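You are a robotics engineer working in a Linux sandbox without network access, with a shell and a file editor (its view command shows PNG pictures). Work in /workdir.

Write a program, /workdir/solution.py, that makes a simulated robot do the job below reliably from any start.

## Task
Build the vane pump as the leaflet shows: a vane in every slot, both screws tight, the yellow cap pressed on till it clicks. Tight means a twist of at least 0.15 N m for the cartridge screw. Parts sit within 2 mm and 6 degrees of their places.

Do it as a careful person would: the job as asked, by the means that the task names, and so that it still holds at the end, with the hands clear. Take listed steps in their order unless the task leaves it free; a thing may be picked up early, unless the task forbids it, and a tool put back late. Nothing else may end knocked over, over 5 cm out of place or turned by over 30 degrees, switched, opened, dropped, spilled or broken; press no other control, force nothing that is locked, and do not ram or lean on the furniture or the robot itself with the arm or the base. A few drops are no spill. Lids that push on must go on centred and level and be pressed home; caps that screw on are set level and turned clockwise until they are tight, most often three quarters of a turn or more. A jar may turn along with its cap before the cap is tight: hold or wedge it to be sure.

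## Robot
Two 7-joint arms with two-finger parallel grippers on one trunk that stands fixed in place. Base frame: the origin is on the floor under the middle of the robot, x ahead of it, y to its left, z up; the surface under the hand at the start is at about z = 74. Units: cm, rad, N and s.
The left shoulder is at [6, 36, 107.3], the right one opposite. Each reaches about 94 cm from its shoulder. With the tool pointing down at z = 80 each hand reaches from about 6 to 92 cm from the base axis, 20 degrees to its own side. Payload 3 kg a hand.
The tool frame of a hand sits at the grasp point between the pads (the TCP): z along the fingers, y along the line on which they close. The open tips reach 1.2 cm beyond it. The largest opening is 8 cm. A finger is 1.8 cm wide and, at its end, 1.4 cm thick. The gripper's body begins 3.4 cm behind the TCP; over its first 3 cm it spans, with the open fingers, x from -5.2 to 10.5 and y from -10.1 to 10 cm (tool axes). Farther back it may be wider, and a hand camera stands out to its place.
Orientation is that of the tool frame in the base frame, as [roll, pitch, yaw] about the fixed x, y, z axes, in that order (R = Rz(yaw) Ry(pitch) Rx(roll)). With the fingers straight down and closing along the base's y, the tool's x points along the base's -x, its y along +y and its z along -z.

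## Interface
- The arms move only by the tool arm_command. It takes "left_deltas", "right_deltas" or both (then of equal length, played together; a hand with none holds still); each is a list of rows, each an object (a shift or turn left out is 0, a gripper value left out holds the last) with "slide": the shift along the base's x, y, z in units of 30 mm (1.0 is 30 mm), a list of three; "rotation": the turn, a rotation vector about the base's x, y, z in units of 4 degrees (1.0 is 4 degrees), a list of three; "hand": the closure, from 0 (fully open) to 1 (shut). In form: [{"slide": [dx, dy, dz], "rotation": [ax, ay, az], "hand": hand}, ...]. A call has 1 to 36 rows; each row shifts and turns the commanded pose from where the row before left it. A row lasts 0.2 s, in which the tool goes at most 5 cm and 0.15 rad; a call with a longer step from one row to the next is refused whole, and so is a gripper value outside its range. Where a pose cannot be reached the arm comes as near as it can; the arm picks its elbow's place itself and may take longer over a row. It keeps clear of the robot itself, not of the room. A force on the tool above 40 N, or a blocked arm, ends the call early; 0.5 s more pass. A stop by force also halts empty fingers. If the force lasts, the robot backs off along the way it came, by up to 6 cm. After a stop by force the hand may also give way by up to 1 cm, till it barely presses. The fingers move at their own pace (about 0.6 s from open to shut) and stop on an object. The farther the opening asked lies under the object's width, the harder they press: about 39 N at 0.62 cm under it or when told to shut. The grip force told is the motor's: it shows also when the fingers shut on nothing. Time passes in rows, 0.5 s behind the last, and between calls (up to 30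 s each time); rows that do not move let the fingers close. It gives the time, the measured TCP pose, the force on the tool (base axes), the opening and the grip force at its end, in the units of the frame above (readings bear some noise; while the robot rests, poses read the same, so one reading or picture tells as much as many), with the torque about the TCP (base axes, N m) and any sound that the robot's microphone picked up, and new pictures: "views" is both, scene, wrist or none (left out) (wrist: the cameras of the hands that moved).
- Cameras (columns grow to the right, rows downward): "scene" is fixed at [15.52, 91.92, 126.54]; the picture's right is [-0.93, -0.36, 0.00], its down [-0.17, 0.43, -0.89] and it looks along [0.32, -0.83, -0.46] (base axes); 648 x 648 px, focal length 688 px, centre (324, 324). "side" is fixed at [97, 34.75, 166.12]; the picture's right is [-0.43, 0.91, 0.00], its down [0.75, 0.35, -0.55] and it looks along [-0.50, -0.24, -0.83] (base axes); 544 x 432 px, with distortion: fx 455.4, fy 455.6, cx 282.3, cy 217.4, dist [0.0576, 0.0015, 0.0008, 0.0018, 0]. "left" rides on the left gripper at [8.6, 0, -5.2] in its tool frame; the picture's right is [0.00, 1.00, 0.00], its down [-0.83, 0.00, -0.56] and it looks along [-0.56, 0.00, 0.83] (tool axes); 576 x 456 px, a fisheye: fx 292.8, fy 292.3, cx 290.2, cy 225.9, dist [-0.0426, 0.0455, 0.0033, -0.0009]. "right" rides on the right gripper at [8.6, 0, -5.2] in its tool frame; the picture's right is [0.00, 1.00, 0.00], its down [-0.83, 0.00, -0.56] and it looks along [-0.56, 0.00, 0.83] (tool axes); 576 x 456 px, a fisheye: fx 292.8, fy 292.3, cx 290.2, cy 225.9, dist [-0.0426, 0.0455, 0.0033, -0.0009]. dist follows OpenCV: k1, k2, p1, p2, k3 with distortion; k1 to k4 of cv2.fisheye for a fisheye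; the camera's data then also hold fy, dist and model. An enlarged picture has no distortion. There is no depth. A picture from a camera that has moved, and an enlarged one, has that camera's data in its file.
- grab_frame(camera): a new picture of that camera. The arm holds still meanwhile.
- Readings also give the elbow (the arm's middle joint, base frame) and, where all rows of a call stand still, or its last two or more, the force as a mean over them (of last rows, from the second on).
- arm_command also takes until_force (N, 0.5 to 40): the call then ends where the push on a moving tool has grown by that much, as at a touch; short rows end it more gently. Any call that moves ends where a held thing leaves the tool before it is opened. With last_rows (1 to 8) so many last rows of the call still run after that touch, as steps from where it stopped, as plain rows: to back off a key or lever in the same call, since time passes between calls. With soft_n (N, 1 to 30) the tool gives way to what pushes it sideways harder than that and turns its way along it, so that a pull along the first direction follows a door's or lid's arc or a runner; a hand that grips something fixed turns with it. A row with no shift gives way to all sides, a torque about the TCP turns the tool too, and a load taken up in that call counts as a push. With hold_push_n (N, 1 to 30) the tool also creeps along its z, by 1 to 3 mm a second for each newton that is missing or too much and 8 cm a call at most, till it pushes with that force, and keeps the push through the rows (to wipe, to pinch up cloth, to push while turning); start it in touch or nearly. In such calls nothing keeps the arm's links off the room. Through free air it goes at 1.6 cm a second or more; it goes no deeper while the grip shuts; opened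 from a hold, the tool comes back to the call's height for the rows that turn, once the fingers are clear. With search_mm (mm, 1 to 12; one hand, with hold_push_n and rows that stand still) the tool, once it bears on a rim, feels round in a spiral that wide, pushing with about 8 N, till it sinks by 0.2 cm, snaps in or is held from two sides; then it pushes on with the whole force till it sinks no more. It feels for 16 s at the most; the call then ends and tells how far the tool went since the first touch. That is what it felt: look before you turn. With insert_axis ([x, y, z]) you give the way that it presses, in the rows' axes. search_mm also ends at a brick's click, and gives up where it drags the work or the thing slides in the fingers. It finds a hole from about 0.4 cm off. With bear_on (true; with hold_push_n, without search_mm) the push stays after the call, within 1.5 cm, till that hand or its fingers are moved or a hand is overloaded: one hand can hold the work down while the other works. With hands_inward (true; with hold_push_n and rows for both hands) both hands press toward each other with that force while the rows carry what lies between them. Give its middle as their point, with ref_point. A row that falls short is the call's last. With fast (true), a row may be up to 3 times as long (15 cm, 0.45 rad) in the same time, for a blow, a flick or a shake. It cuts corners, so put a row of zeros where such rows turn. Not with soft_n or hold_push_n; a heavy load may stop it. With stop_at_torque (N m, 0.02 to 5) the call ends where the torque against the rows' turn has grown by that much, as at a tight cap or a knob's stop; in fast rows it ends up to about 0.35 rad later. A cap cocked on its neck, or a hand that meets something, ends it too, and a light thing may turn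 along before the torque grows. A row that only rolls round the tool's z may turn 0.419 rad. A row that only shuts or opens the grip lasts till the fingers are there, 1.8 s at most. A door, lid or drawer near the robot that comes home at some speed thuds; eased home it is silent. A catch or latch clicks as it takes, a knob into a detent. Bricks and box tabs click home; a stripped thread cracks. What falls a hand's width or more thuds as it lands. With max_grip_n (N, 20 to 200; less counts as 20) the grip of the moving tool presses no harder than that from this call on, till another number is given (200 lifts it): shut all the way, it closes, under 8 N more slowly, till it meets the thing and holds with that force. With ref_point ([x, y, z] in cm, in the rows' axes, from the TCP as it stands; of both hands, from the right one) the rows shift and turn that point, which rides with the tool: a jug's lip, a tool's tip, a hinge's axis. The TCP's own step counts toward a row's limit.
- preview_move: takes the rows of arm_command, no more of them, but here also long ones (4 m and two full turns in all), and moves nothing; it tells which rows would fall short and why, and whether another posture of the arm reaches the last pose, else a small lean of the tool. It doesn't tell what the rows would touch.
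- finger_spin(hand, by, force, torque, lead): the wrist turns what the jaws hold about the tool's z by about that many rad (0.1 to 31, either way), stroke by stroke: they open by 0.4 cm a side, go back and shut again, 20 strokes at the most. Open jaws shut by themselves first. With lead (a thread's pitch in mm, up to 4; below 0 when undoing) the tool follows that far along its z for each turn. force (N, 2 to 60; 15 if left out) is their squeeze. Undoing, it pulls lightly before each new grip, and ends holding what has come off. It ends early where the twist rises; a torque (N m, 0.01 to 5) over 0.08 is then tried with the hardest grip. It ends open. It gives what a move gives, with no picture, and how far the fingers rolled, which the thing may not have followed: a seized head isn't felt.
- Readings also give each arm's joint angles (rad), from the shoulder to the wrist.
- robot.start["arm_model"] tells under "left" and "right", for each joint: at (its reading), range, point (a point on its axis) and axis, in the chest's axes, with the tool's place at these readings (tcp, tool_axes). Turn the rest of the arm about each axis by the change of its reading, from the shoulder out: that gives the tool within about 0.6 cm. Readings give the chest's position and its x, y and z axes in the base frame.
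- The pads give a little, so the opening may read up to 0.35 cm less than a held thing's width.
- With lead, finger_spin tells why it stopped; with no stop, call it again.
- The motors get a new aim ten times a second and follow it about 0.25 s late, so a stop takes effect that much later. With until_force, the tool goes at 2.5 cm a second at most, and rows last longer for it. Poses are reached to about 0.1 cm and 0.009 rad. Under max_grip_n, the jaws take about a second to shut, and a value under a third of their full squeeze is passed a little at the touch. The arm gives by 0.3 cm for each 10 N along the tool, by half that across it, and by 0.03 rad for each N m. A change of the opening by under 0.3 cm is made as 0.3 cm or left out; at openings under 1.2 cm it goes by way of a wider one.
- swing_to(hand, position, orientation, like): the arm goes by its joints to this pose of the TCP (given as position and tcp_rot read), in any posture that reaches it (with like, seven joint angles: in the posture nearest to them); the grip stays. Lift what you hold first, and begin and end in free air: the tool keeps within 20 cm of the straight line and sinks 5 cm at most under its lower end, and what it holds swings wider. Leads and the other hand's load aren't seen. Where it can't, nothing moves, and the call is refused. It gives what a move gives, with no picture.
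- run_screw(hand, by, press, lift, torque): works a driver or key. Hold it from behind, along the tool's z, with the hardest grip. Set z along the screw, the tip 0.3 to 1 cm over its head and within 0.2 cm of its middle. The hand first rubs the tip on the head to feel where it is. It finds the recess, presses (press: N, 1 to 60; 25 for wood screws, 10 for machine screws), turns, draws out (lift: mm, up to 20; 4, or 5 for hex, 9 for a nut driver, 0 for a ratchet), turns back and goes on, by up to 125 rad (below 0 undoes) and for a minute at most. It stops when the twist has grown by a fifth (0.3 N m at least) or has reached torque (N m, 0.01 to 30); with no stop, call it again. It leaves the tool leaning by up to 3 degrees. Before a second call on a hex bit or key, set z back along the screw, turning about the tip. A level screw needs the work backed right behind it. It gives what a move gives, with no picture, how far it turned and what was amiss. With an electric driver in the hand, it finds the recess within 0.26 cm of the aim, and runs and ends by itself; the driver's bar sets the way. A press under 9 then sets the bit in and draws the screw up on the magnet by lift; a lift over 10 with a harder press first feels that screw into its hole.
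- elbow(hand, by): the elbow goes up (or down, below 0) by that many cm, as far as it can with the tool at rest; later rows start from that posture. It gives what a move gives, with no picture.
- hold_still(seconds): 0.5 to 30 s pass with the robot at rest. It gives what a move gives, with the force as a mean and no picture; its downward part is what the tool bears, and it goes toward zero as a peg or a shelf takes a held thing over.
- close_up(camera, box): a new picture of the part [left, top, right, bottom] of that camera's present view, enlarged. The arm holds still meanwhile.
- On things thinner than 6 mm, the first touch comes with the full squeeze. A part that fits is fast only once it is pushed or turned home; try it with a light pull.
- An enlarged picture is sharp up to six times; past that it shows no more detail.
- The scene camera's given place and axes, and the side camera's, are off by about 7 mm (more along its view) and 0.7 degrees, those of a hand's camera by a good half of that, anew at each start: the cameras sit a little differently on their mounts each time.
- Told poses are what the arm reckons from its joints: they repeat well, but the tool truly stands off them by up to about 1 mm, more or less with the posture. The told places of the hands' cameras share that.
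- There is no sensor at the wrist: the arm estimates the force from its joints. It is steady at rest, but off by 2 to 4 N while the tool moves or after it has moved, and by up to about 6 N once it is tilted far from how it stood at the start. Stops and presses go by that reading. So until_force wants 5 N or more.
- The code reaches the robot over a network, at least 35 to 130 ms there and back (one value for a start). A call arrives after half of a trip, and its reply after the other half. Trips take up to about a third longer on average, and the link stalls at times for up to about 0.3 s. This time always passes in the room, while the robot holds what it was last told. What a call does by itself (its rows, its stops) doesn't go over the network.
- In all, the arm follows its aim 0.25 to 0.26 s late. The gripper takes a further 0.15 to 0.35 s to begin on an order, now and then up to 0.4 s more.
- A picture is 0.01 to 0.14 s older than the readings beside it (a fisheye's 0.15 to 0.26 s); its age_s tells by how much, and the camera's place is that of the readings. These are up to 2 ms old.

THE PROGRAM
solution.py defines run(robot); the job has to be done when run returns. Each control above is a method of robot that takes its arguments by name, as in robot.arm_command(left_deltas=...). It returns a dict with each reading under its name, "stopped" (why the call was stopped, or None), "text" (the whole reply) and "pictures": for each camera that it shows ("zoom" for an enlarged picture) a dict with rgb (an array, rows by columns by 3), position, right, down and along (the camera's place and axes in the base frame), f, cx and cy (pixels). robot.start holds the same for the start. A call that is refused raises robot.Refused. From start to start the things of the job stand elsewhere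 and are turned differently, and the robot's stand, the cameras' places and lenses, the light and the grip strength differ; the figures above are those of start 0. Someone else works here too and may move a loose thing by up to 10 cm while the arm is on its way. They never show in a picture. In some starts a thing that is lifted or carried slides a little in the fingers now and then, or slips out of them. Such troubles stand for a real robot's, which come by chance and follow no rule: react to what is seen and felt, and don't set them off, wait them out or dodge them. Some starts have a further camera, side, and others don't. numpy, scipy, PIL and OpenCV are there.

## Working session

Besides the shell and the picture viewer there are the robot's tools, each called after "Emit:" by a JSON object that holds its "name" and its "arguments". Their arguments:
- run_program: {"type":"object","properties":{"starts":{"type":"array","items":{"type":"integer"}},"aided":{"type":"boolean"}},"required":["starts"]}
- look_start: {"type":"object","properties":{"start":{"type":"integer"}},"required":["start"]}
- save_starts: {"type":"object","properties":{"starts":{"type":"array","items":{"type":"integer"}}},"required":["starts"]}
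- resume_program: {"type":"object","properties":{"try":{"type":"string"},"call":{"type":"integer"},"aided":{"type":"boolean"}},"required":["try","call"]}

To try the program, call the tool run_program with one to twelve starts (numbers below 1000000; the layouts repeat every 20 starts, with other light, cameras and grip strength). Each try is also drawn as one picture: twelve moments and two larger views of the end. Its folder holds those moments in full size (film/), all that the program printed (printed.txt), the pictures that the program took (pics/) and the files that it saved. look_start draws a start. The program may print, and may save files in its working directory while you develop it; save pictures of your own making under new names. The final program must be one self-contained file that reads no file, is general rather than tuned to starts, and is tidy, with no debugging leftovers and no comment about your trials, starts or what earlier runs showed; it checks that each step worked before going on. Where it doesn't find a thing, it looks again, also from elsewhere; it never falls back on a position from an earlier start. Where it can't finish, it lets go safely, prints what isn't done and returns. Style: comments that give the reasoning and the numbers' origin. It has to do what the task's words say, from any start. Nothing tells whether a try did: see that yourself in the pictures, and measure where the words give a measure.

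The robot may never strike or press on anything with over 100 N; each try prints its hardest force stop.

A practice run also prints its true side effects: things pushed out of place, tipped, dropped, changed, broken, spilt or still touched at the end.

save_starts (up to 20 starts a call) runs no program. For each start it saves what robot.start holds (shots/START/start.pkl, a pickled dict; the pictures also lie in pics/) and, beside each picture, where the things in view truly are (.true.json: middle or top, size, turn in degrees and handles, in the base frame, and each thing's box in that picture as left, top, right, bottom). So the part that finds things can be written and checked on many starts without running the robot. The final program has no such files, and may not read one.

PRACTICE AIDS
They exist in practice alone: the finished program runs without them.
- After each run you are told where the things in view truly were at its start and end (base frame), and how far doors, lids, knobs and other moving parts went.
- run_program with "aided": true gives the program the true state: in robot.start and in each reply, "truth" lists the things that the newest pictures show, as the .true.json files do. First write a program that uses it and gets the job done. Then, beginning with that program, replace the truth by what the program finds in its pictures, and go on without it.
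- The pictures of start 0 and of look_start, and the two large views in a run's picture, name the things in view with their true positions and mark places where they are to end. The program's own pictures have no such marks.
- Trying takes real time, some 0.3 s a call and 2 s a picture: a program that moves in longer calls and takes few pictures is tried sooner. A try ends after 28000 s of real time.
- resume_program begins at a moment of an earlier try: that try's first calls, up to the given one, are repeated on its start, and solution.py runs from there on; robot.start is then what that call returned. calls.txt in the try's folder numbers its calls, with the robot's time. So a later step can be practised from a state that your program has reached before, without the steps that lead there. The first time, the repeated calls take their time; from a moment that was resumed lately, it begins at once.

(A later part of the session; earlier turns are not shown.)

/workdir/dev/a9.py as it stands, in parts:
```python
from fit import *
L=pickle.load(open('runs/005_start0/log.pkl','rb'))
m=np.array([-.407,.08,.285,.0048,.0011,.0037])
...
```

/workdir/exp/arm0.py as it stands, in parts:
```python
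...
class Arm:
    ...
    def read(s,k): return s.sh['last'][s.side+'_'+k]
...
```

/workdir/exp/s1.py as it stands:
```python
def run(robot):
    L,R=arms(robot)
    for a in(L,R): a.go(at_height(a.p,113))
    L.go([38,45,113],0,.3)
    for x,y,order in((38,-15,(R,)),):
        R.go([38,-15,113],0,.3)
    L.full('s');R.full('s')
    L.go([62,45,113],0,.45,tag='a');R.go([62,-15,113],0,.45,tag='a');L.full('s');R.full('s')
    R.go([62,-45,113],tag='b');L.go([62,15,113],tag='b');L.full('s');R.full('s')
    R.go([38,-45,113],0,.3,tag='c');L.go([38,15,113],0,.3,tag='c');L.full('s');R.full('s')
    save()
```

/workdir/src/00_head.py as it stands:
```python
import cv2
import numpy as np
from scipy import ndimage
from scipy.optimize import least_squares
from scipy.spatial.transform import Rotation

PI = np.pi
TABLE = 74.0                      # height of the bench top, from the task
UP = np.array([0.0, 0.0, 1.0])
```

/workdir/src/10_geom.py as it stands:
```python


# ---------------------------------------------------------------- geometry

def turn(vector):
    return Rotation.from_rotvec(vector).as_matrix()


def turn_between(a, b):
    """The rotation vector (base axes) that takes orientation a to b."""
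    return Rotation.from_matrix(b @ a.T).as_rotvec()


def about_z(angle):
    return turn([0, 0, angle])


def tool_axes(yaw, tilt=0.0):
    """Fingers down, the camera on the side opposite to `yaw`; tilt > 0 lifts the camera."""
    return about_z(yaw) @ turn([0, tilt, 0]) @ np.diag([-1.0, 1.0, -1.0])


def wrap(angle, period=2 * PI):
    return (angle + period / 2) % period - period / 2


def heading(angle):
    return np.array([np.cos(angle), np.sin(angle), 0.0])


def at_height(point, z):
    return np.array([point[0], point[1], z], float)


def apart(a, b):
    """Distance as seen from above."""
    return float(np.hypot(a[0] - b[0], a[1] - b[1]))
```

Emit:
{"name": "run_program", "arguments": {"starts": [0,1,2,3,4,5,6,7,8,9]}}

```text
start 0: the program ran to its end; ended at 18 s after 18 calls; force stops 0; side effects: none; picture: runs/010_start0/film.png
truly, at the start (base frame, cm): vane pump body middle [47.1, 15.4, 77.9], turned 96.0 degrees; locating pin middle [37.0, -8.4, 76.5], turned -90.0 degrees; locating pin middle [37.0, -12.8, 76.5], turned -90.0 degrees; cam ring middle [64.2, -28.0, 75.1], turned -172.0 degrees; slotted rotor middle [35.2, 7.3, 75.1], turned -154.0 degrees; vane middle [38.0, 27.6, 75.6], turned -90.0 degrees; vane middle [38.0, 31.8, 75.6], turned -90.0 degrees; vane middle [38.0, 36.0, 75.6], turned -90.0 degrees; vane middle [38.0, 40.2, 75.6], turned -90.0 degrees; vane middle [38.0, 44.4, 75.6], turned -90.0 degrees; vane middle [47.0, 27.6, 75.6], turned -90.0 degrees; vane middle [47.0, 31.8, 75.6], turned -90.0 degrees; vane middle [47.0, 36.0, 75.6], turned -90.0 degrees; vane middle [47.0, 40.2, 75.6], turned -90.0 degrees; vane middle [47.0, 44.4, 75.6], turned -90.0 degrees; pressure plate middle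 [59.9, 2.6, 75.1], turned -74.0 degrees
truly, at the end (base frame, cm): vane pump body middle [47.1, 15.4, 77.9], turned 96.0 degrees; locating pin middle [37.0, -8.4, 76.5], turned -90.0 degrees; locating pin middle [37.0, -12.8, 76.5], turned -90.0 degrees; cam ring middle [64.2, -28.0, 75.1], turned -172.0 degrees; slotted rotor middle [35.2, 7.3, 75.1], turned -154.0 degrees; vane middle [38.0, 27.6, 75.6], turned -90.0 degrees; vane middle [38.0, 31.8, 75.6], turned -90.0 degrees; vane middle [38.0, 36.0, 75.6], turned -90.0 degrees; vane middle [38.0, 40.2, 75.6], turned -90.0 degrees; vane middle [38.0, 44.4, 75.6], turned -90.0 degrees; vane middle [47.0, 27.6, 75.6], turned -90.0 degrees; vane middle [47.0, 31.8, 75.6], turned -90.0 degrees; vane middle [47.0, 36.0, 75.6], turned -90.0 degrees; vane middle [47.0, 40.2, 75.6], turned -90.0 degrees; vane middle [47.0, 44.4, 75.6], turned -90.0 degrees; pressure plate middle [59.9, 2.6, 75.1], turned -74.0 degrees

start 1: the program ran to its end; ended at 20 s after 18 calls; force stops 0; side effects: none; picture: runs/010_start1/film.png
truly, at the start (base frame, cm): vane pump body middle [60.5, 20.1, 77.9], turned -178.0 degrees; locating pin middle [42.0, -3.4, 76.5], turned -90.0 degrees; locating pin middle [42.0, -7.8, 76.5], turned -90.0 degrees; cam ring middle [59.8, -4.4, 75.1], turned -120.0 degrees; slotted rotor middle [44.1, 13.7, 75.1], turned 96.0 degrees; vane middle [43.0, 32.6, 75.6], turned -90.0 degrees; vane middle [43.0, 36.8, 75.6], turned -90.0 degrees; vane middle [43.0, 41.0, 75.6], turned -90.0 degrees; vane middle [43.0, 45.2, 75.6], turned -90.0 degrees; vane middle [43.0, 49.4, 75.6], turned -90.0 degrees; vane middle [52.0, 32.6, 75.6], turned -90.0 degrees; vane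 middle [52.0, 36.8, 75.6], turned -90.0 degrees; vane middle [52.0, 41.0, 75.6], turned -90.0 degrees; vane middle [52.0, 45.2, 75.6], turned -90.0 degrees; vane middle [52.0, 49.4, 75.6], turned -90.0 degrees; pressure plate middle [75.9, -14.2, 75.1], turned 36.0 degrees
truly, at the end (base frame, cm): vane pump body middle [60.5, 20.1, 77.9], turned -178.0 degrees; locating pin middle [42.0, -3.4, 76.5], turned -90.0 degrees; locating pin middle [42.0, -7.8, 76.5], turned -90.0 degrees; cam ring middle [59.8, -4.4, 75.1], turned -120.0 degrees; slotted rotor middle [44.1, 13.7, 75.1], turned 96.0 degrees; vane middle [43.0, 32.6, 75.6], turned -90.0 degrees; vane middle [43.0, 36.8, 75.6], turned -90.0 degrees; vane middle [43.0, 41.0, 75.6], turned -90.0 degrees; vane middle [43.0, 45.2, 75.6], turned -90.0 degrees; vane middle [43.0, 49.4, 75.6], turned -90.0 degrees; vane middle [52.0, 32.6, 75.6], turned -90.0 degrees; vane middle [52.0, 36.8, 75.6], turned -90.0 degrees; vane middle [52.0, 41.0, 75.6], turned -90.0 degrees; vane middle [52.0, 45.2, 75.6], turned -90.0 degrees; vane middle [52.0, 49.4, 75.6], turned -90.0 degrees; pressure plate middle [75.9, -14.2, 75.1], turned 36.0 degrees

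start 2: the program ran to its end; ended at 17 s after 18 calls; force stops 0; side effects: none; picture: runs/010_start2/film.png
truly, at the start (base frame, cm): vane pump body middle [56.2, 1.7, 77.9], turned 35.0 degrees; locating pin middle [37.0, -18.4, 76.5], turned -90.0 degrees; locating pin middle [37.0, -22.8, 76.5], turned -90.0 degrees; cam ring middle [33.1, -0.5, 75.1], turned -3.0 degrees; slotted rotor middle [51.9, 39.9, 75.1], turned 18.0 degrees; vane middle [38.0, 17.6, 75.6], turned -90.0 degrees; vane middle [38.0, 21.8, 75.6], turned -90.0 degrees; vane middle [38.0, 26.0, 75.6], turned -90.0 degrees; vane middle [38.0, 30.2, 75.6], turned -90.0 degrees; vane middle [38.0, 34.4, 75.6], turned -90.0 degrees; vane middle [47.0, 17.6, 75.6], turned -90.0 degrees; vane middle [47.0, 21.8, 75.6], turned -90.0 degrees; vane middle [47.0, 26.0, 75.6], turned -90.0 degrees; vane middle [47.0, 30.2, 75.6], turned -90.0 degrees; vane middle [47.0, 34.4, 75.6], turned -90.0 degrees; pressure plate middle [47.2, -18.1, 75.1], turned 122.0 degrees
truly, at the end (base frame, cm): vane pump body middle [56.2, 1.7, 77.9], turned 35.0 degrees; locating pin middle [37.0, -18.4, 76.5], turned -90.0 degrees; locating pin middle [37.0, -22.8, 76.5], turned -90.0 degrees; cam ring middle [33.1, -0.5, 75.1], turned -3.0 degrees; slotted rotor middle [51.9, 39.9, 75.1], turned 18.0 degrees; vane middle [38.0, 17.6, 75.6], turned -90.0 degrees; vane middle [38.0, 21.8, 75.6], turned -90.0 degrees; vane middle [38.0, 26.0, 75.6], turned -90.0 degrees; vane middle [38.0, 30.2, 75.6], turned -90.0 degrees; vane middle [38.0, 34.4, 75.6], turned -90.0 degrees; vane middle [47.0, 17.6, 75.6], turned -90.0 degrees; vane middle [47.0, 21.8, 75.6], turned -90.0 degrees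; vane middle [47.0, 26.0, 75.6], turned -90.0 degrees; vane middle [47.0, 30.2, 75.6], turned -90.0 degrees; vane middle [47.0, 34.4, 75.6], turned -90.0 degrees; pressure plate middle [47.2, -18.1, 75.1], turned 122.0 degrees

start 3: the program ran to its end; ended at 17 s after 18 calls; force stops 0; side effects: none; picture: runs/010_start3/film.png
truly, at the start (base frame, cm): vane pump body middle [38.1, 1.6, 77.9], turned -20.0 degrees; locating pin middle [32.0, -18.4, 76.5], turned -90.0 degrees; locating pin middle [32.0, -22.8, 76.5], turned -90.0 degrees; cam ring middle [58.5, -33.7, 75.1], turned -153.0 degrees; slotted rotor middle [54.0, 15.0, 75.1], turned -4.0 degrees; vane middle [33.0, 17.6, 75.6], turned -90.0 degrees; vane middle [33.0, 21.8, 75.6], turned -90.0 degrees; vane middle [33.0, 26.0, 75.6], turned -90.0 degrees; vane middle [33.0, 30.2, 75.6], turned -90.0 degrees; vane middle [33.0, 34.4, 75.6], turned -90.0 degrees; vane middle [42.0, 17.6, 75.6], turned -90.0 degrees; vane middle [42.0, 21.8, 75.6], turned -90.0 degrees; vane middle [42.0, 26.0, 75.6], turned -90.0 degrees; vane middle [42.0, 30.2, 75.6], turned -90.0 degrees; vane middle [42.0, 34.4, 75.6], turned -90.0 degrees; pressure plate middle [56.1, -15.6, 75.1], turned -110.0 degrees
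truly, at the end (base frame, cm): vane pump body middle [38.1, 1.6, 77.9], turned -20.0 degrees; locating pin middle [32.0, -18.4, 76.5], turned -90.0 degrees; locating pin middle [32.0, -22.8, 76.5], turned -90.0 degrees; cam ring middle [58.5, -33.7, 75.1], turned -153.0 degrees; slotted rotor middle [54.0, 15.0, 75.1], turned -4.0 degrees; vane middle [33.0, 17.6, 75.6], turned -90.0 degrees; vane middle [33.0, 21.8, 75.6], turned -90.0 degrees; vane middle [33.0, 26.0, 75.6], turned -90.0 degrees; vane middle [33.0, 30.2, 75.6], turned -90.0 degrees; vane middle [33.0, 34.4, 75.6], turned -90.0 degrees; vane middle [42.0, 17.6, 75.6], turned -90.0 degrees; vane middle [42.0, 21.8, 75.6], turned -90.0 degrees; vane middle [42.0, 26.0, 75.6], turned -90.0 degrees; vane middle [42.0, 30.2, 75.6], turned -90.0 degrees; vane middle [42.0, 34.4, 75.6], turned -90.0 degrees; pressure plate middle [56.1, -15.6, 75.1], turned -110.0 degrees

start 4: the program ran to its end; ended at 20 s after 18 calls; force stops 0; side effects: none; picture: runs/010_start4/film.png
truly, at the start (base frame, cm): vane pump body middle [44.3, 6.8, 77.9], turned 73.0 degrees; locating pin middle [32.0, -8.4, 76.5], turned -90.0 degrees; locating pin middle [32.0, -12.8, 76.5], turned -90.0 degrees; cam ring middle [25.6, 4.2, 75.1], turned -110.0 degrees; slotted rotor middle [30.2, 22.3, 75.1], turned -87.0 degrees; vane middle [33.0, 27.6, 75.6], turned -90.0 degrees; vane middle [33.0, 31.8, 75.6], turned -90.0 degrees; vane middle [33.0, 36.0, 75.6], turned -90.0 degrees; vane middle [33.0, 40.2, 75.6], turned -90.0 degrees; vane middle [33.0, 44.4, 75.6], turned -90.0 degrees; vane middle [42.0, 27.6, 75.6], turned -90.0 degrees; vane middle [42.0, 31.8, 75.6], turned -90.0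 degrees; vane middle [42.0, 36.0, 75.6], turned -90.0 degrees; vane middle [42.0, 40.2, 75.6], turned -90.0 degrees; vane middle [42.0, 44.4, 75.6], turned -90.0 degrees; pressure plate middle [53.9, -16.0, 75.1], turned 119.0 degrees
truly, at the end (base frame, cm): vane pump body middle [44.3, 6.8, 77.9], turned 73.0 degrees; locating pin middle [32.0, -8.4, 76.5], turned -90.0 degrees; locating pin middle [32.0, -12.8, 76.5], turned -90.0 degrees; cam ring middle [25.6, 4.2, 75.1], turned -110.0 degrees; slotted rotor middle [30.2, 22.3, 75.1], turned -87.0 degrees; vane middle [33.0, 27.6, 75.6], turned -90.0 degrees; vane middle [33.0, 31.8, 75.6], turned -90.0 degrees; vane middle [33.0, 36.0, 75.6], turned -90.0 degrees; vane middle [33.0, 40.2, 75.6], turned -90.0 degrees; vane middle [33.0, 44.4, 75.6], turned -90.0 degrees; vane middle [42.0, 27.6, 75.6], turned -90.0 degrees; vane middle [42.0, 31.8, 75.6], turned -90.0 degrees; vane middle [42.0, 36.0, 75.6], turned -90.0 degrees; vane middle [42.0, 40.2, 75.6], turned -90.0 degrees; vane middle [42.0, 44.4, 75.6], turned -90.0 degrees; pressure plate middle [53.9, -16.0, 75.1], turned 119.0 degrees

start 5: the program ran to its end; ended at 19 s after 18 calls; force stops 0; side effects: none; picture: runs/010_start5/film.png
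truly, at the start (base frame, cm): vane pump body middle [60.2, 1.1, 77.9], turned 99.0 degrees; locating pin middle [57.0, -18.4, 76.5], turned -90.0 degrees; locating pin middle [57.0, -22.8, 76.5], turned -90.0 degrees; cam ring middle [73.2, 5.0, 75.1], turned 86.0 degrees; slotted rotor middle [49.3, 19.7, 75.1], turned -116.0 degrees; vane middle [58.0, 17.6, 75.6], turned -90.0 degrees; vane middle [58.0, 21.8, 75.6], turned -90.0 degrees; vane middle [58.0, 26.0, 75.6], turned -90.0 degrees; vane middle [58.0, 30.2, 75.6], turned -90.0 degrees; vane middle [58.0, 34.4, 75.6], turned -90.0 degrees; vane middle [67.0, 17.6, 75.6], turned -90.0 degrees; vane middle [67.0, 21.8, 75.6], turned -90.0 degrees; vane middle [67.0, 26.0, 75.6], turned -90.0 degrees; vane middle [67.0, 30.2, 75.6], turned -90.0 degrees; vane middle [67.0, 34.4, 75.6], turned -90.0 degrees; pressure plate middle [76.0, -22.3, 75.1], turned -84.0 degrees
truly, at the end (base frame, cm): vane pump body middle [60.2, 1.1, 77.9], turned 99.0 degrees; locating pin middle [57.0, -18.4, 76.5], turned -90.0 degrees; locating pin middle [57.0, -22.8, 76.5], turned -90.0 degrees; cam ring middle [73.2, 5.0, 75.1], turned 86.0 degrees; slotted rotor middle [49.3, 19.7, 75.1], turned -116.0 degrees; vane middle [58.0, 17.6, 75.6], turned -90.0 degrees; vane middle [58.0, 21.8, 75.6], turned -90.0 degrees; vane middle [58.0, 26.0, 75.6], turned -90.0 degrees; vane middle [58.0, 30.2, 75.6], turned -90.0 degrees; vane middle [58.0, 34.4, 75.6], turned -90.0 degrees; vane middle [67.0, 17.6, 75.6], turned -90.0 degrees; vane middle [67.0, 21.8, 75.6], turned -90.0 degrees; vane middle [67.0, 26.0, 75.6], turned -90.0 degrees; vane middle [67.0, 30.2, 75.6], turned -90.0 degrees; vane middle [67.0, 34.4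, 75.6], turned -90.0 degrees; pressure plate middle [76.0, -22.3, 75.1], turned -84.0 degrees

start 6: the program ran to its end; ended at 17 s after 18 calls; force stops 0; side effects: none; picture: runs/010_start6/film.png
truly, at the start (base frame, cm): vane pump body middle [41.4, 9.1, 77.9], turned 140.0 degrees; locating pin middle [32.0, -13.4, 76.5], turned -90.0 degrees; locating pin middle [32.0, -17.8, 76.5], turned -90.0 degrees; cam ring middle [65.2, -33.1, 75.1], turned 110.0 degrees; slotted rotor middle [39.7, 46.3, 75.1], turned -122.0 degrees; vane middle [33.0, 22.6, 75.6], turned -90.0 degrees; vane middle [33.0, 26.8, 75.6], turned -90.0 degrees; vane middle [33.0, 31.0, 75.6], turned -90.0 degrees; vane middle [33.0, 35.2, 75.6], turned -90.0 degrees; vane middle [33.0, 39.4, 75.6], turned -90.0 degrees; vane middle [42.0, 22.6, 75.6], turned -90.0 degrees; vane middle [42.0, 26.8, 75.6], turned -90.0 degrees; vane middle [42.0, 31.0, 75.6], turned -90.0 degrees; vane middle [42.0, 35.2, 75.6], turned -90.0 degrees; vane middle [42.0, 39.4, 75.6], turned -90.0 degrees; pressure plate middle [45.5, -10.9, 75.1], turned -38.0 degrees
truly, at the end (base frame, cm): vane pump body middle [41.4, 9.1, 77.9], turned 140.0 degrees; locating pin middle [32.0, -13.4, 76.5], turned -90.0 degrees; locating pin middle [32.0, -17.8, 76.5], turned -90.0 degrees; cam ring middle [65.2, -33.1, 75.1], turned 110.0 degrees; slotted rotor middle [39.7, 46.3, 75.1], turned -122.0 degrees; vane middle [33.0, 22.6, 75.6], turned -90.0 degrees; vane middle [33.0, 26.8, 75.6], turned -90.0 degrees; vane middle [33.0, 31.0, 75.6], turned -90.0 degrees; vane middle [33.0, 35.2, 75.6], turned -90.0 degrees; vane middle [33.0, 39.4, 75.6], turned -90.0 degrees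; vane middle [42.0, 22.6, 75.6], turned -90.0 degrees; vane middle [42.0, 26.8, 75.6], turned -90.0 degrees; vane middle [42.0, 31.0, 75.6], turned -90.0 degrees; vane middle [42.0, 35.2, 75.6], turned -90.0 degrees; vane middle [42.0, 39.4, 75.6], turned -90.0 degrees; pressure plate middle [45.5, -10.9, 75.1], turned -38.0 degrees

start 7: the program ran to its end; ended at 17 s after 18 calls; force stops 0; side effects: none; picture: runs/010_start7/film.png
truly, at the start (base frame, cm): vane pump body middle [45.0, 10.0, 77.9], turned -90.0 degrees; locating pin middle [32.0, -8.4, 76.5], turned -90.0 degrees; locating pin middle [32.0, -12.8, 76.5], turned -90.0 degrees; cam ring middle [44.5, -6.0, 75.1], turned -39.0 degrees; slotted rotor middle [55.7, 30.0, 75.1], turned 112.0 degrees; vane middle [33.0, 27.6, 75.6], turned -90.0 degrees; vane middle [33.0, 31.8, 75.6], turned -90.0 degrees; vane middle [33.0, 36.0, 75.6], turned -90.0 degrees; vane middle [33.0, 40.2, 75.6], turned -90.0 degrees; vane middle [33.0, 44.4, 75.6], turned -90.0 degrees; vane middle [42.0, 27.6, 75.6], turned -90.0 degrees; vane middle [42.0, 31.8, 75.6], turned -90.0 degrees; vane middle [42.0, 36.0, 75.6], turned -90.0 degrees; vane middle [42.0, 40.2, 75.6], turned -90.0 degrees; vane middle [42.0, 44.4, 75.6], turned -90.0 degrees; pressure plate middle [57.8, 11.6, 75.1], turned 42.0 degrees
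truly, at the end (base frame, cm): vane pump body middle [45.0, 10.0, 77.9], turned -90.0 degrees; locating pin middle [32.0, -8.4, 76.5], turned -90.0 degrees; locating pin middle [32.0, -12.8, 76.5], turned -90.0 degrees; cam ring middle [44.5, -6.0, 75.1], turned -39.0 degrees; slotted rotor middle [55.7, 30.0, 75.1], turned 112.0 degrees; vane middle [33.0, 27.6, 75.6], turned -90.0 degrees; vane middle [33.0, 31.8, 75.6], turned -90.0 degrees; vane middle [33.0, 36.0, 75.6], turned -90.0 degrees; vane middle [33.0, 40.2, 75.6], turned -90.0 degrees; vane middle [33.0, 44.4, 75.6], turned -90.0 degrees; vane middle [42.0, 27.6, 75.6], turned -90.0 degrees; vane middle [42.0, 31.8, 75.6], turned -90.0 degrees; vane middle [42.0, 36.0, 75.6], turned -90.0 degrees; vane middle [42.0, 40.2, 75.6], turned -90.0 degrees; vane middle [42.0, 44.4, 75.6], turned -90.0 degrees; pressure plate middle [57.8, 11.6, 75.1], turned 42.0 degrees

start 8: the program ran to its end; ended at 18 s after 18 calls; force stops 0; side effects: none; picture: runs/010_start8/film.png
truly, at the start (base frame, cm): vane pump body middle [62.7, 24.9, 77.9], turned 151.0 degrees; locating pin middle [42.0, -23.4, 76.5], turned -90.0 degrees; locating pin middle [42.0, -27.8, 76.5], turned -90.0 degrees; cam ring middle [63.2, 6.4, 75.1], turned -116.0 degrees; slotted rotor middle [43.2, -5.3, 75.1], turned 112.0 degrees; vane middle [43.0, 12.6, 75.6], turned -90.0 degrees; vane middle [43.0, 16.8, 75.6], turned -90.0 degrees; vane middle [43.0, 21.0, 75.6], turned -90.0 degrees; vane middle [43.0, 25.2, 75.6], turned -90.0 degrees; vane middle [43.0, 29.4, 75.6], turned -90.0 degrees; vane middle [52.0, 12.6, 75.6], turned -90.0 degrees; vane middle [52.0, 16.8, 75.6], turned -90.0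 degrees; vane middle [52.0, 21.0, 75.6], turned -90.0 degrees; vane middle [52.0, 25.2, 75.6], turned -90.0 degrees; vane middle [52.0, 29.4, 75.6], turned -90.0 degrees; pressure plate middle [58.0, -17.9, 75.1], turned -9.0 degrees
truly, at the end (base frame, cm): vane pump body middle [62.7, 24.9, 77.9], turned 151.0 degrees; locating pin middle [42.0, -23.4, 76.5], turned -90.0 degrees; locating pin middle [42.0, -27.8, 76.5], turned -90.0 degrees; cam ring middle [63.2, 6.4, 75.1], turned -116.0 degrees; slotted rotor middle [43.2, -5.3, 75.1], turned 112.0 degrees; vane middle [43.0, 12.6, 75.6], turned -90.0 degrees; vane middle [43.0, 16.8, 75.6], turned -90.0 degrees; vane middle [43.0, 21.0, 75.6], turned -90.0 degrees; vane middle [43.0, 25.2, 75.6], turned -90.0 degrees; vane middle [43.0, 29.4, 75.6], turned -90.0 degrees; vane middle [52.0, 12.6, 75.6], turned -90.0 degrees; vane middle [52.0, 16.8, 75.6], turned -90.0 degrees; vane middle [52.0, 21.0, 75.6], turned -90.0 degrees; vane middle [52.0, 25.2, 75.6], turned -90.0 degrees; vane middle [52.0, 29.4, 75.6], turned -90.0 degrees; pressure plate middle [58.0, -17.9, 75.1], turned -9.0 degrees

start 9: the program ran to its end; ended at 19 s after 18 calls; force stops 0; side effects: none; picture: runs/010_start9/film.png
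truly, at the start (base frame, cm): vane pump body middle [64.6, -7.7, 77.9], turned 151.0 degrees; locating pin middle [47.0, -28.4, 76.5], turned -90.0 degrees; locating pin middle [47.0, -32.8, 76.5], turned -90.0 degrees; cam ring middle [55.8, -28.5, 75.1], turned -78.0 degrees; slotted rotor middle [57.5, 30.6, 75.1], turned 47.0 degrees; vane middle [48.0, 7.6, 75.6], turned -90.0 degrees; vane middle [48.0, 11.8, 75.6], turned -90.0 degrees; vane middle [48.0, 16.0, 75.6], turned -90.0 degrees; vane middle [48.0, 20.2, 75.6], turned -90.0 degrees; vane middle [48.0, 24.4, 75.6], turned -90.0 degrees; vane middle [57.0, 7.6, 75.6], turned -90.0 degrees; vane middle [57.0, 11.8, 75.6], turned -90.0 degrees; vane middle [57.0, 16.0, 75.6], turned -90.0 degrees; vane middle [57.0, 20.2, 75.6], turned -90.0 degrees; vane middle [57.0, 24.4, 75.6], turned -90.0 degrees; pressure plate middle [70.8, -25.0, 75.1], turned 73.0 degrees
truly, at the end (base frame, cm): vane pump body middle [64.6, -7.7, 77.9], turned 151.0 degrees; locating pin middle [47.0, -28.4, 76.5], turned -90.0 degrees; locating pin middle [47.0, -32.8, 76.5], turned -90.0 degrees; cam ring middle [55.8, -28.5, 75.1], turned -78.0 degrees; slotted rotor middle [57.5, 30.6, 75.1], turned 47.0 degrees; vane middle [48.0, 7.6, 75.6], turned -90.0 degrees; vane middle [48.0, 11.8, 75.6], turned -90.0 degrees; vane middle [48.0, 16.0, 75.6], turned -90.0 degrees; vane middle [48.0, 20.2, 75.6], turned -90.0 degrees; vane middle [48.0, 24.4, 75.6], turned -90.0 degrees; vane middle [57.0, 7.6, 75.6], turned -90.0 degrees; vane middle [57.0, 11.8, 75.6], turned -90.0 degrees; vane middle [57.0, 16.0, 75.6], turned -90.0 degrees; vane middle [57.0, 20.2, 75.6], turned -90.0 degrees; vane middle [57.0, 24.4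, 75.6], turned -90.0 degrees; pressure plate middle [70.8, -25.0, 75.1], turned 73.0 degrees
```

```bash
cd /workdir; cat runs/010_start0/out.txt | cut -c1-150 | head -8
cat > exp/vw.py <<'E'
import sys,pickle,glob
exec(open('/workdir/src/00_head.py').read()); exec(open('/workdir/src/10_geom.py').read())
np.set_printoptions(precision=3,suppress=True,linewidth=150)
CAMERA_PLACE = np.array([8.6, 0.0, -5.2])
CAMERA_AXES = Rotation.from_matrix(np.array([[0, 1, 0], [-.8268, 0, -.5624], [-.5624, 0, .8268]]).T).as_matrix()
class V:
    def __init__(s,e,m=np.zeros(6)):
        s.c=e['pic']; s.rgb=s.c['rgb']; s.p,s.R=e['pose']; s.m=m; s.tag=e['tag']; s.h=e['h']
    def cam(s): return s.p+s.R@(CAMERA_PLACE+s.m[:3]), s.R@turn(s.m[3:])@CAMERA_AXES
    def proj(s,X):
        o,C=s.cam(); q=(X-o)@C; c=s.c
        if c.get('model')=='fisheye':
            r=np.hypot(q[...,0],q[...,1])+1e-9; t=np.arctan2(r,q[...,2]); k=c['dist']; t=np.minimum(t,1.3)
            d=t*(1+k[0]*t**2+k[1]*t**4+k[2]*t**6+k[3]*t**8)/r
        else: d=1/q[...,2]
        return q[...,:2]*d[...,None]*[c['f'],c.get('fy',c['f'])]+[c['cx']-.5,c['cy']-.5]
    def samp(s,X):
        uv=s.proj(X).astype(np.float32); return cv2.remap(s.rgb,uv[...,0],uv[...,1],cv2.INTER_LINEAR)
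def show(ims,cols,f='/workdir/m1.png'):
    h=max(i.shape[0] for i in ims);w=max(i.shape[1] for i in ims)
    M=np.zeros((h*((len(ims)+cols-1)//cols),w*cols,3),np.uint8)
    for k,i in enumerate(ims): M[k//cols*h:k//cols*h+i.shape[0],k%cols*w:k%cols*w+i.shape[1]]=i if i.ndim==3 else i[...,None]
    cv2.imwrite(f,M[...,::-1])
E
cat > exp/o1.py <<'E'
exec(open('/workdir/exp/vw.py').read())
x,y=np.meshgrid(np.arange(100,12,-.25),np.arange(68,-68,-.25),indexing='ij'); X=np.stack([x,y,0*x+74.5],-1)
ims=[]
for s in range(10):
    Vs=[V(e) for e in pickle.load(open(f'runs/010_start{s}/log.pkl','rb'))]
    if s==0: show([v.rgb for v in Vs],4,'m2.png')
    S=np.array([v.samp(X) for v in Vs]); D=np.array([np.hypot(x-v.cam()[0][0]-4,y-v.cam()[0][1])+1e3*(v.proj(X)[...,1]>295)+1e3*(S[i].sum(-1)==0) for i,v in enumerate(Vs)])
    k=D.argmin(0); ims.append(np.take_along_axis(S,k[None,...,None],0)[0])
show(ims[:9],3)
E
python3 exp/o1.py
```

```text
a l t=7.3 p=[ 61.97  45.01 113.05] e=[-0.03  0.01  0.05] r=[ 0.001 -0.003 -0.001] F=[1.6, 0.3, 0.4] T=[-0.05, 0.45, -0.17] o=8.0 g=0.1 stop=None
a r t=9.3 p=[ 61.95 -14.96 112.97] e=[-0.05  0.04 -0.03] r=[-0.     0.002  0.002] F=[-1.2, -4.4, 1.2] T=[0.37, -0.34, -0.33] o=8.0 g=0.0 stop=None
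b r t=11.7 p=[ 61.96 -45.06 113.01] e=[-0.04 -0.06  0.01] r=[0.003 0.002 0.   ] F=[-0.6, -4.1, 0.4] T=[0.38, -0.18, -0.32] o=8.0 g=0.1 stop=None
b l t=13.7 p=[ 61.96  14.97 113.02] e=[-0.04 -0.03  0.02] r=[ 0.003 -0.003  0.   ] F=[0.0, 0.4, 0.9] T=[0.19, 0.16, -0.04] o=8.0 g=0.1 stop=None
c r t=16.0 p=[ 37.95 -44.99 112.96] e=[-0.05  0.01 -0.04] r=[ 0.002 -0.002  0.   ] F=[-0.7, -2.9, 1.5] T=[0.41, -0.23, -0.19] o=8.0 g=0.0 stop=None
c l t=18.0 p=[ 37.98  14.97 112.97] e=[-0.02 -0.03 -0.03] r=[0.002 0.002 0.003] F=[2.2, 0.1, 1.7] T=[0.02, 0.27, -0.13] o=8.0 g=0.1 stop=None
```

View /workdir/m1.png

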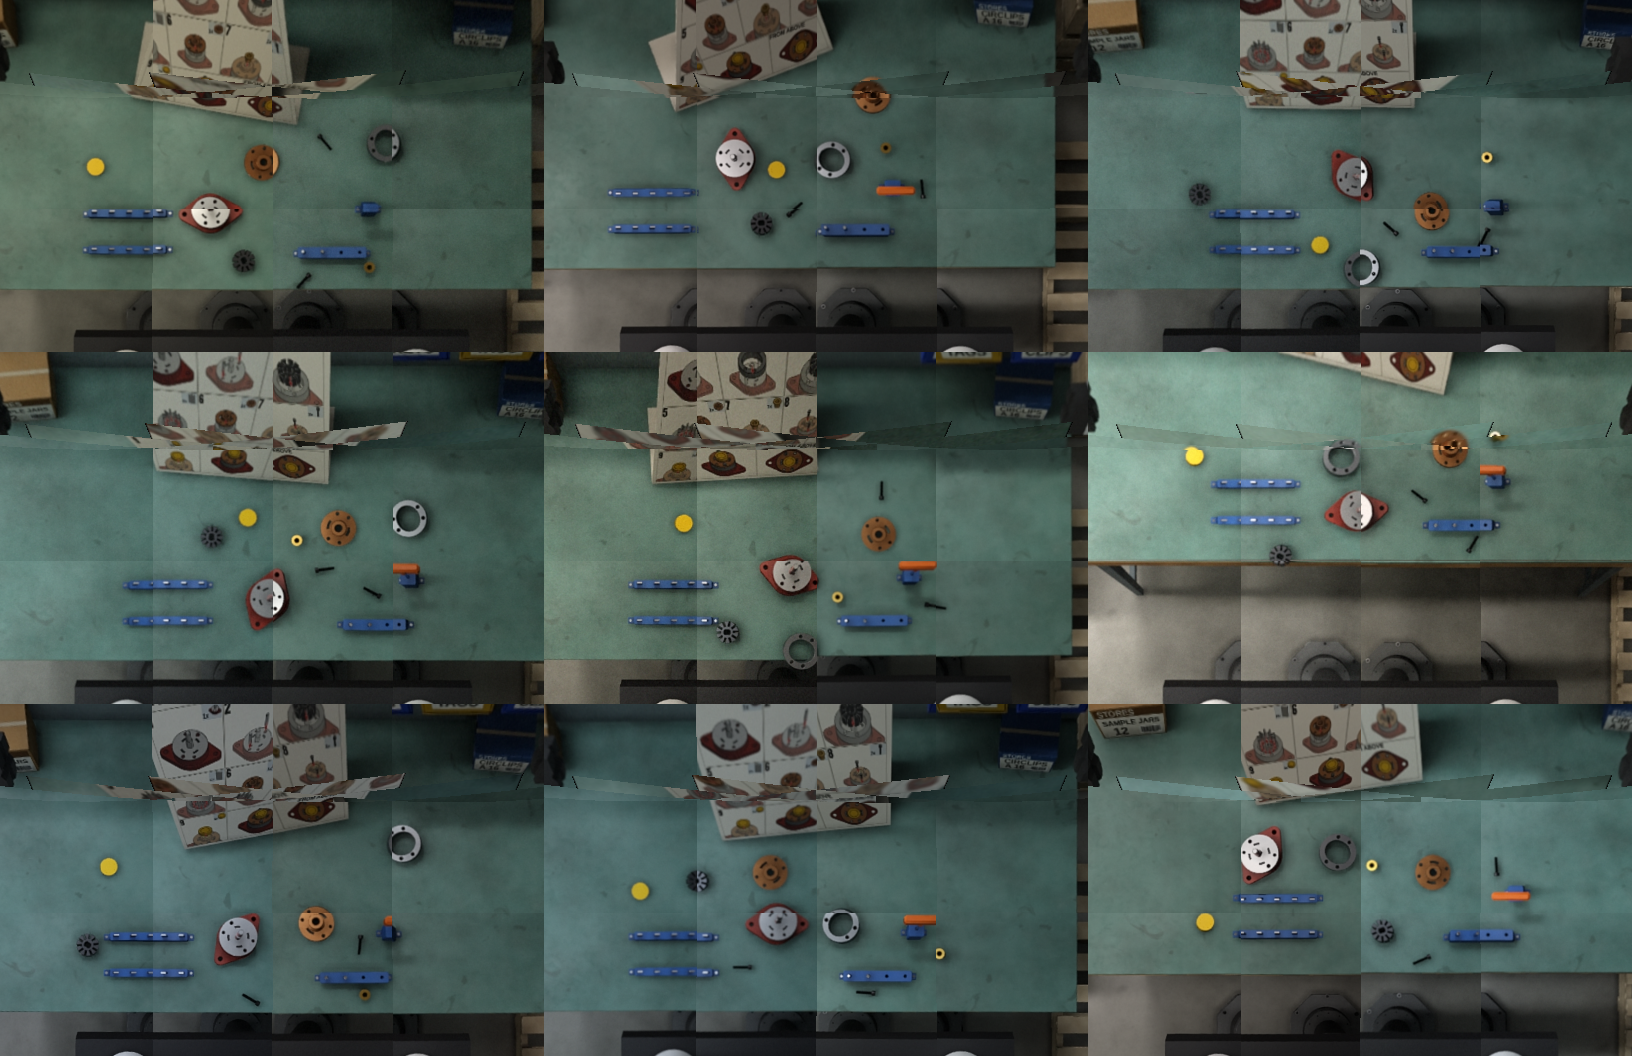

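View /workdir/m2.png

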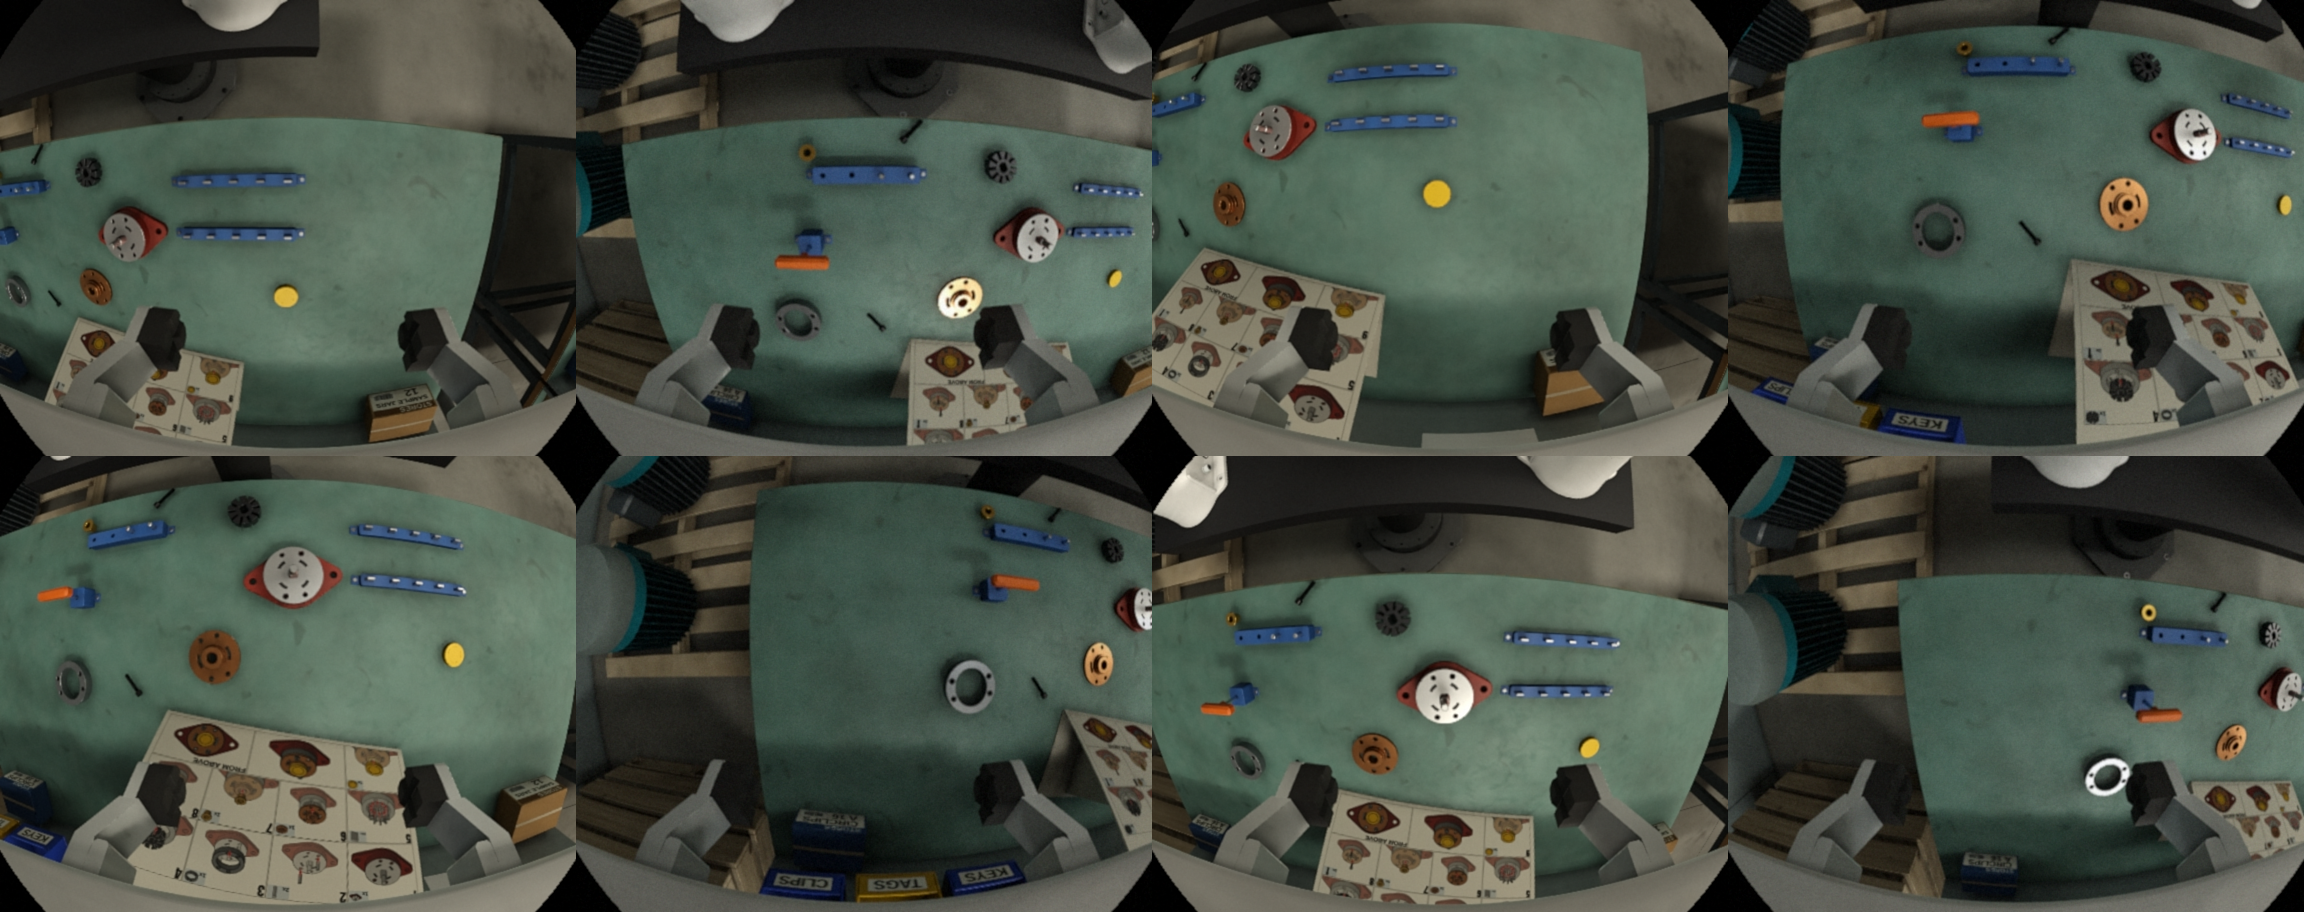

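```bash
cd /workdir; python3 - <<'E'
exec(open('/workdir/exp/vw.py').read())
L=pickle.load(open('runs/005_start0/log.pkl','rb'))
print([(i,e['tag']) for i,e in enumerate(L)])
idx=[i for i,e in enumerate(L) if e['tag'] in('pin','pins','bush','screw','vane','vanes','cap','fingers')]
ims=[]
for i in idx[:20]:
    im=cv2.resize((255*(L[i]['pic']['rgb']/255.)**.75).astype(np.uint8),(380,380),interpolation=cv2.INTER_AREA); cv2.putText(im,str(i),(5,20),0,.7,(255,255,0),2); ims.append(im)
show(ims,5)
E
```

```text
[(0, 'body'), (1, 'body'), (2, 'body'), (3, 'body'), (4, 'body'), (5, 'body'), (6, 'body'), (7, 'body'), (8, 'body'), (9, 'pins'), (10, 'pins'), (11, 'pinrack'), (12, 'pinrack'), (13, 'bush'), (14, 'bush'), (15, 'key'), (16, 'key'), (17, 'screw'), (18, 'screw'), (19, 'fing'), (20, 'fing'), (21, 'fing'), (22, ''), (23, ''), (24, 'vanes'), (25, 'vanes'), (26, 'vanerack'), (27, 'vanerack'), (28, 'cap'), (29, 'cap')]
```

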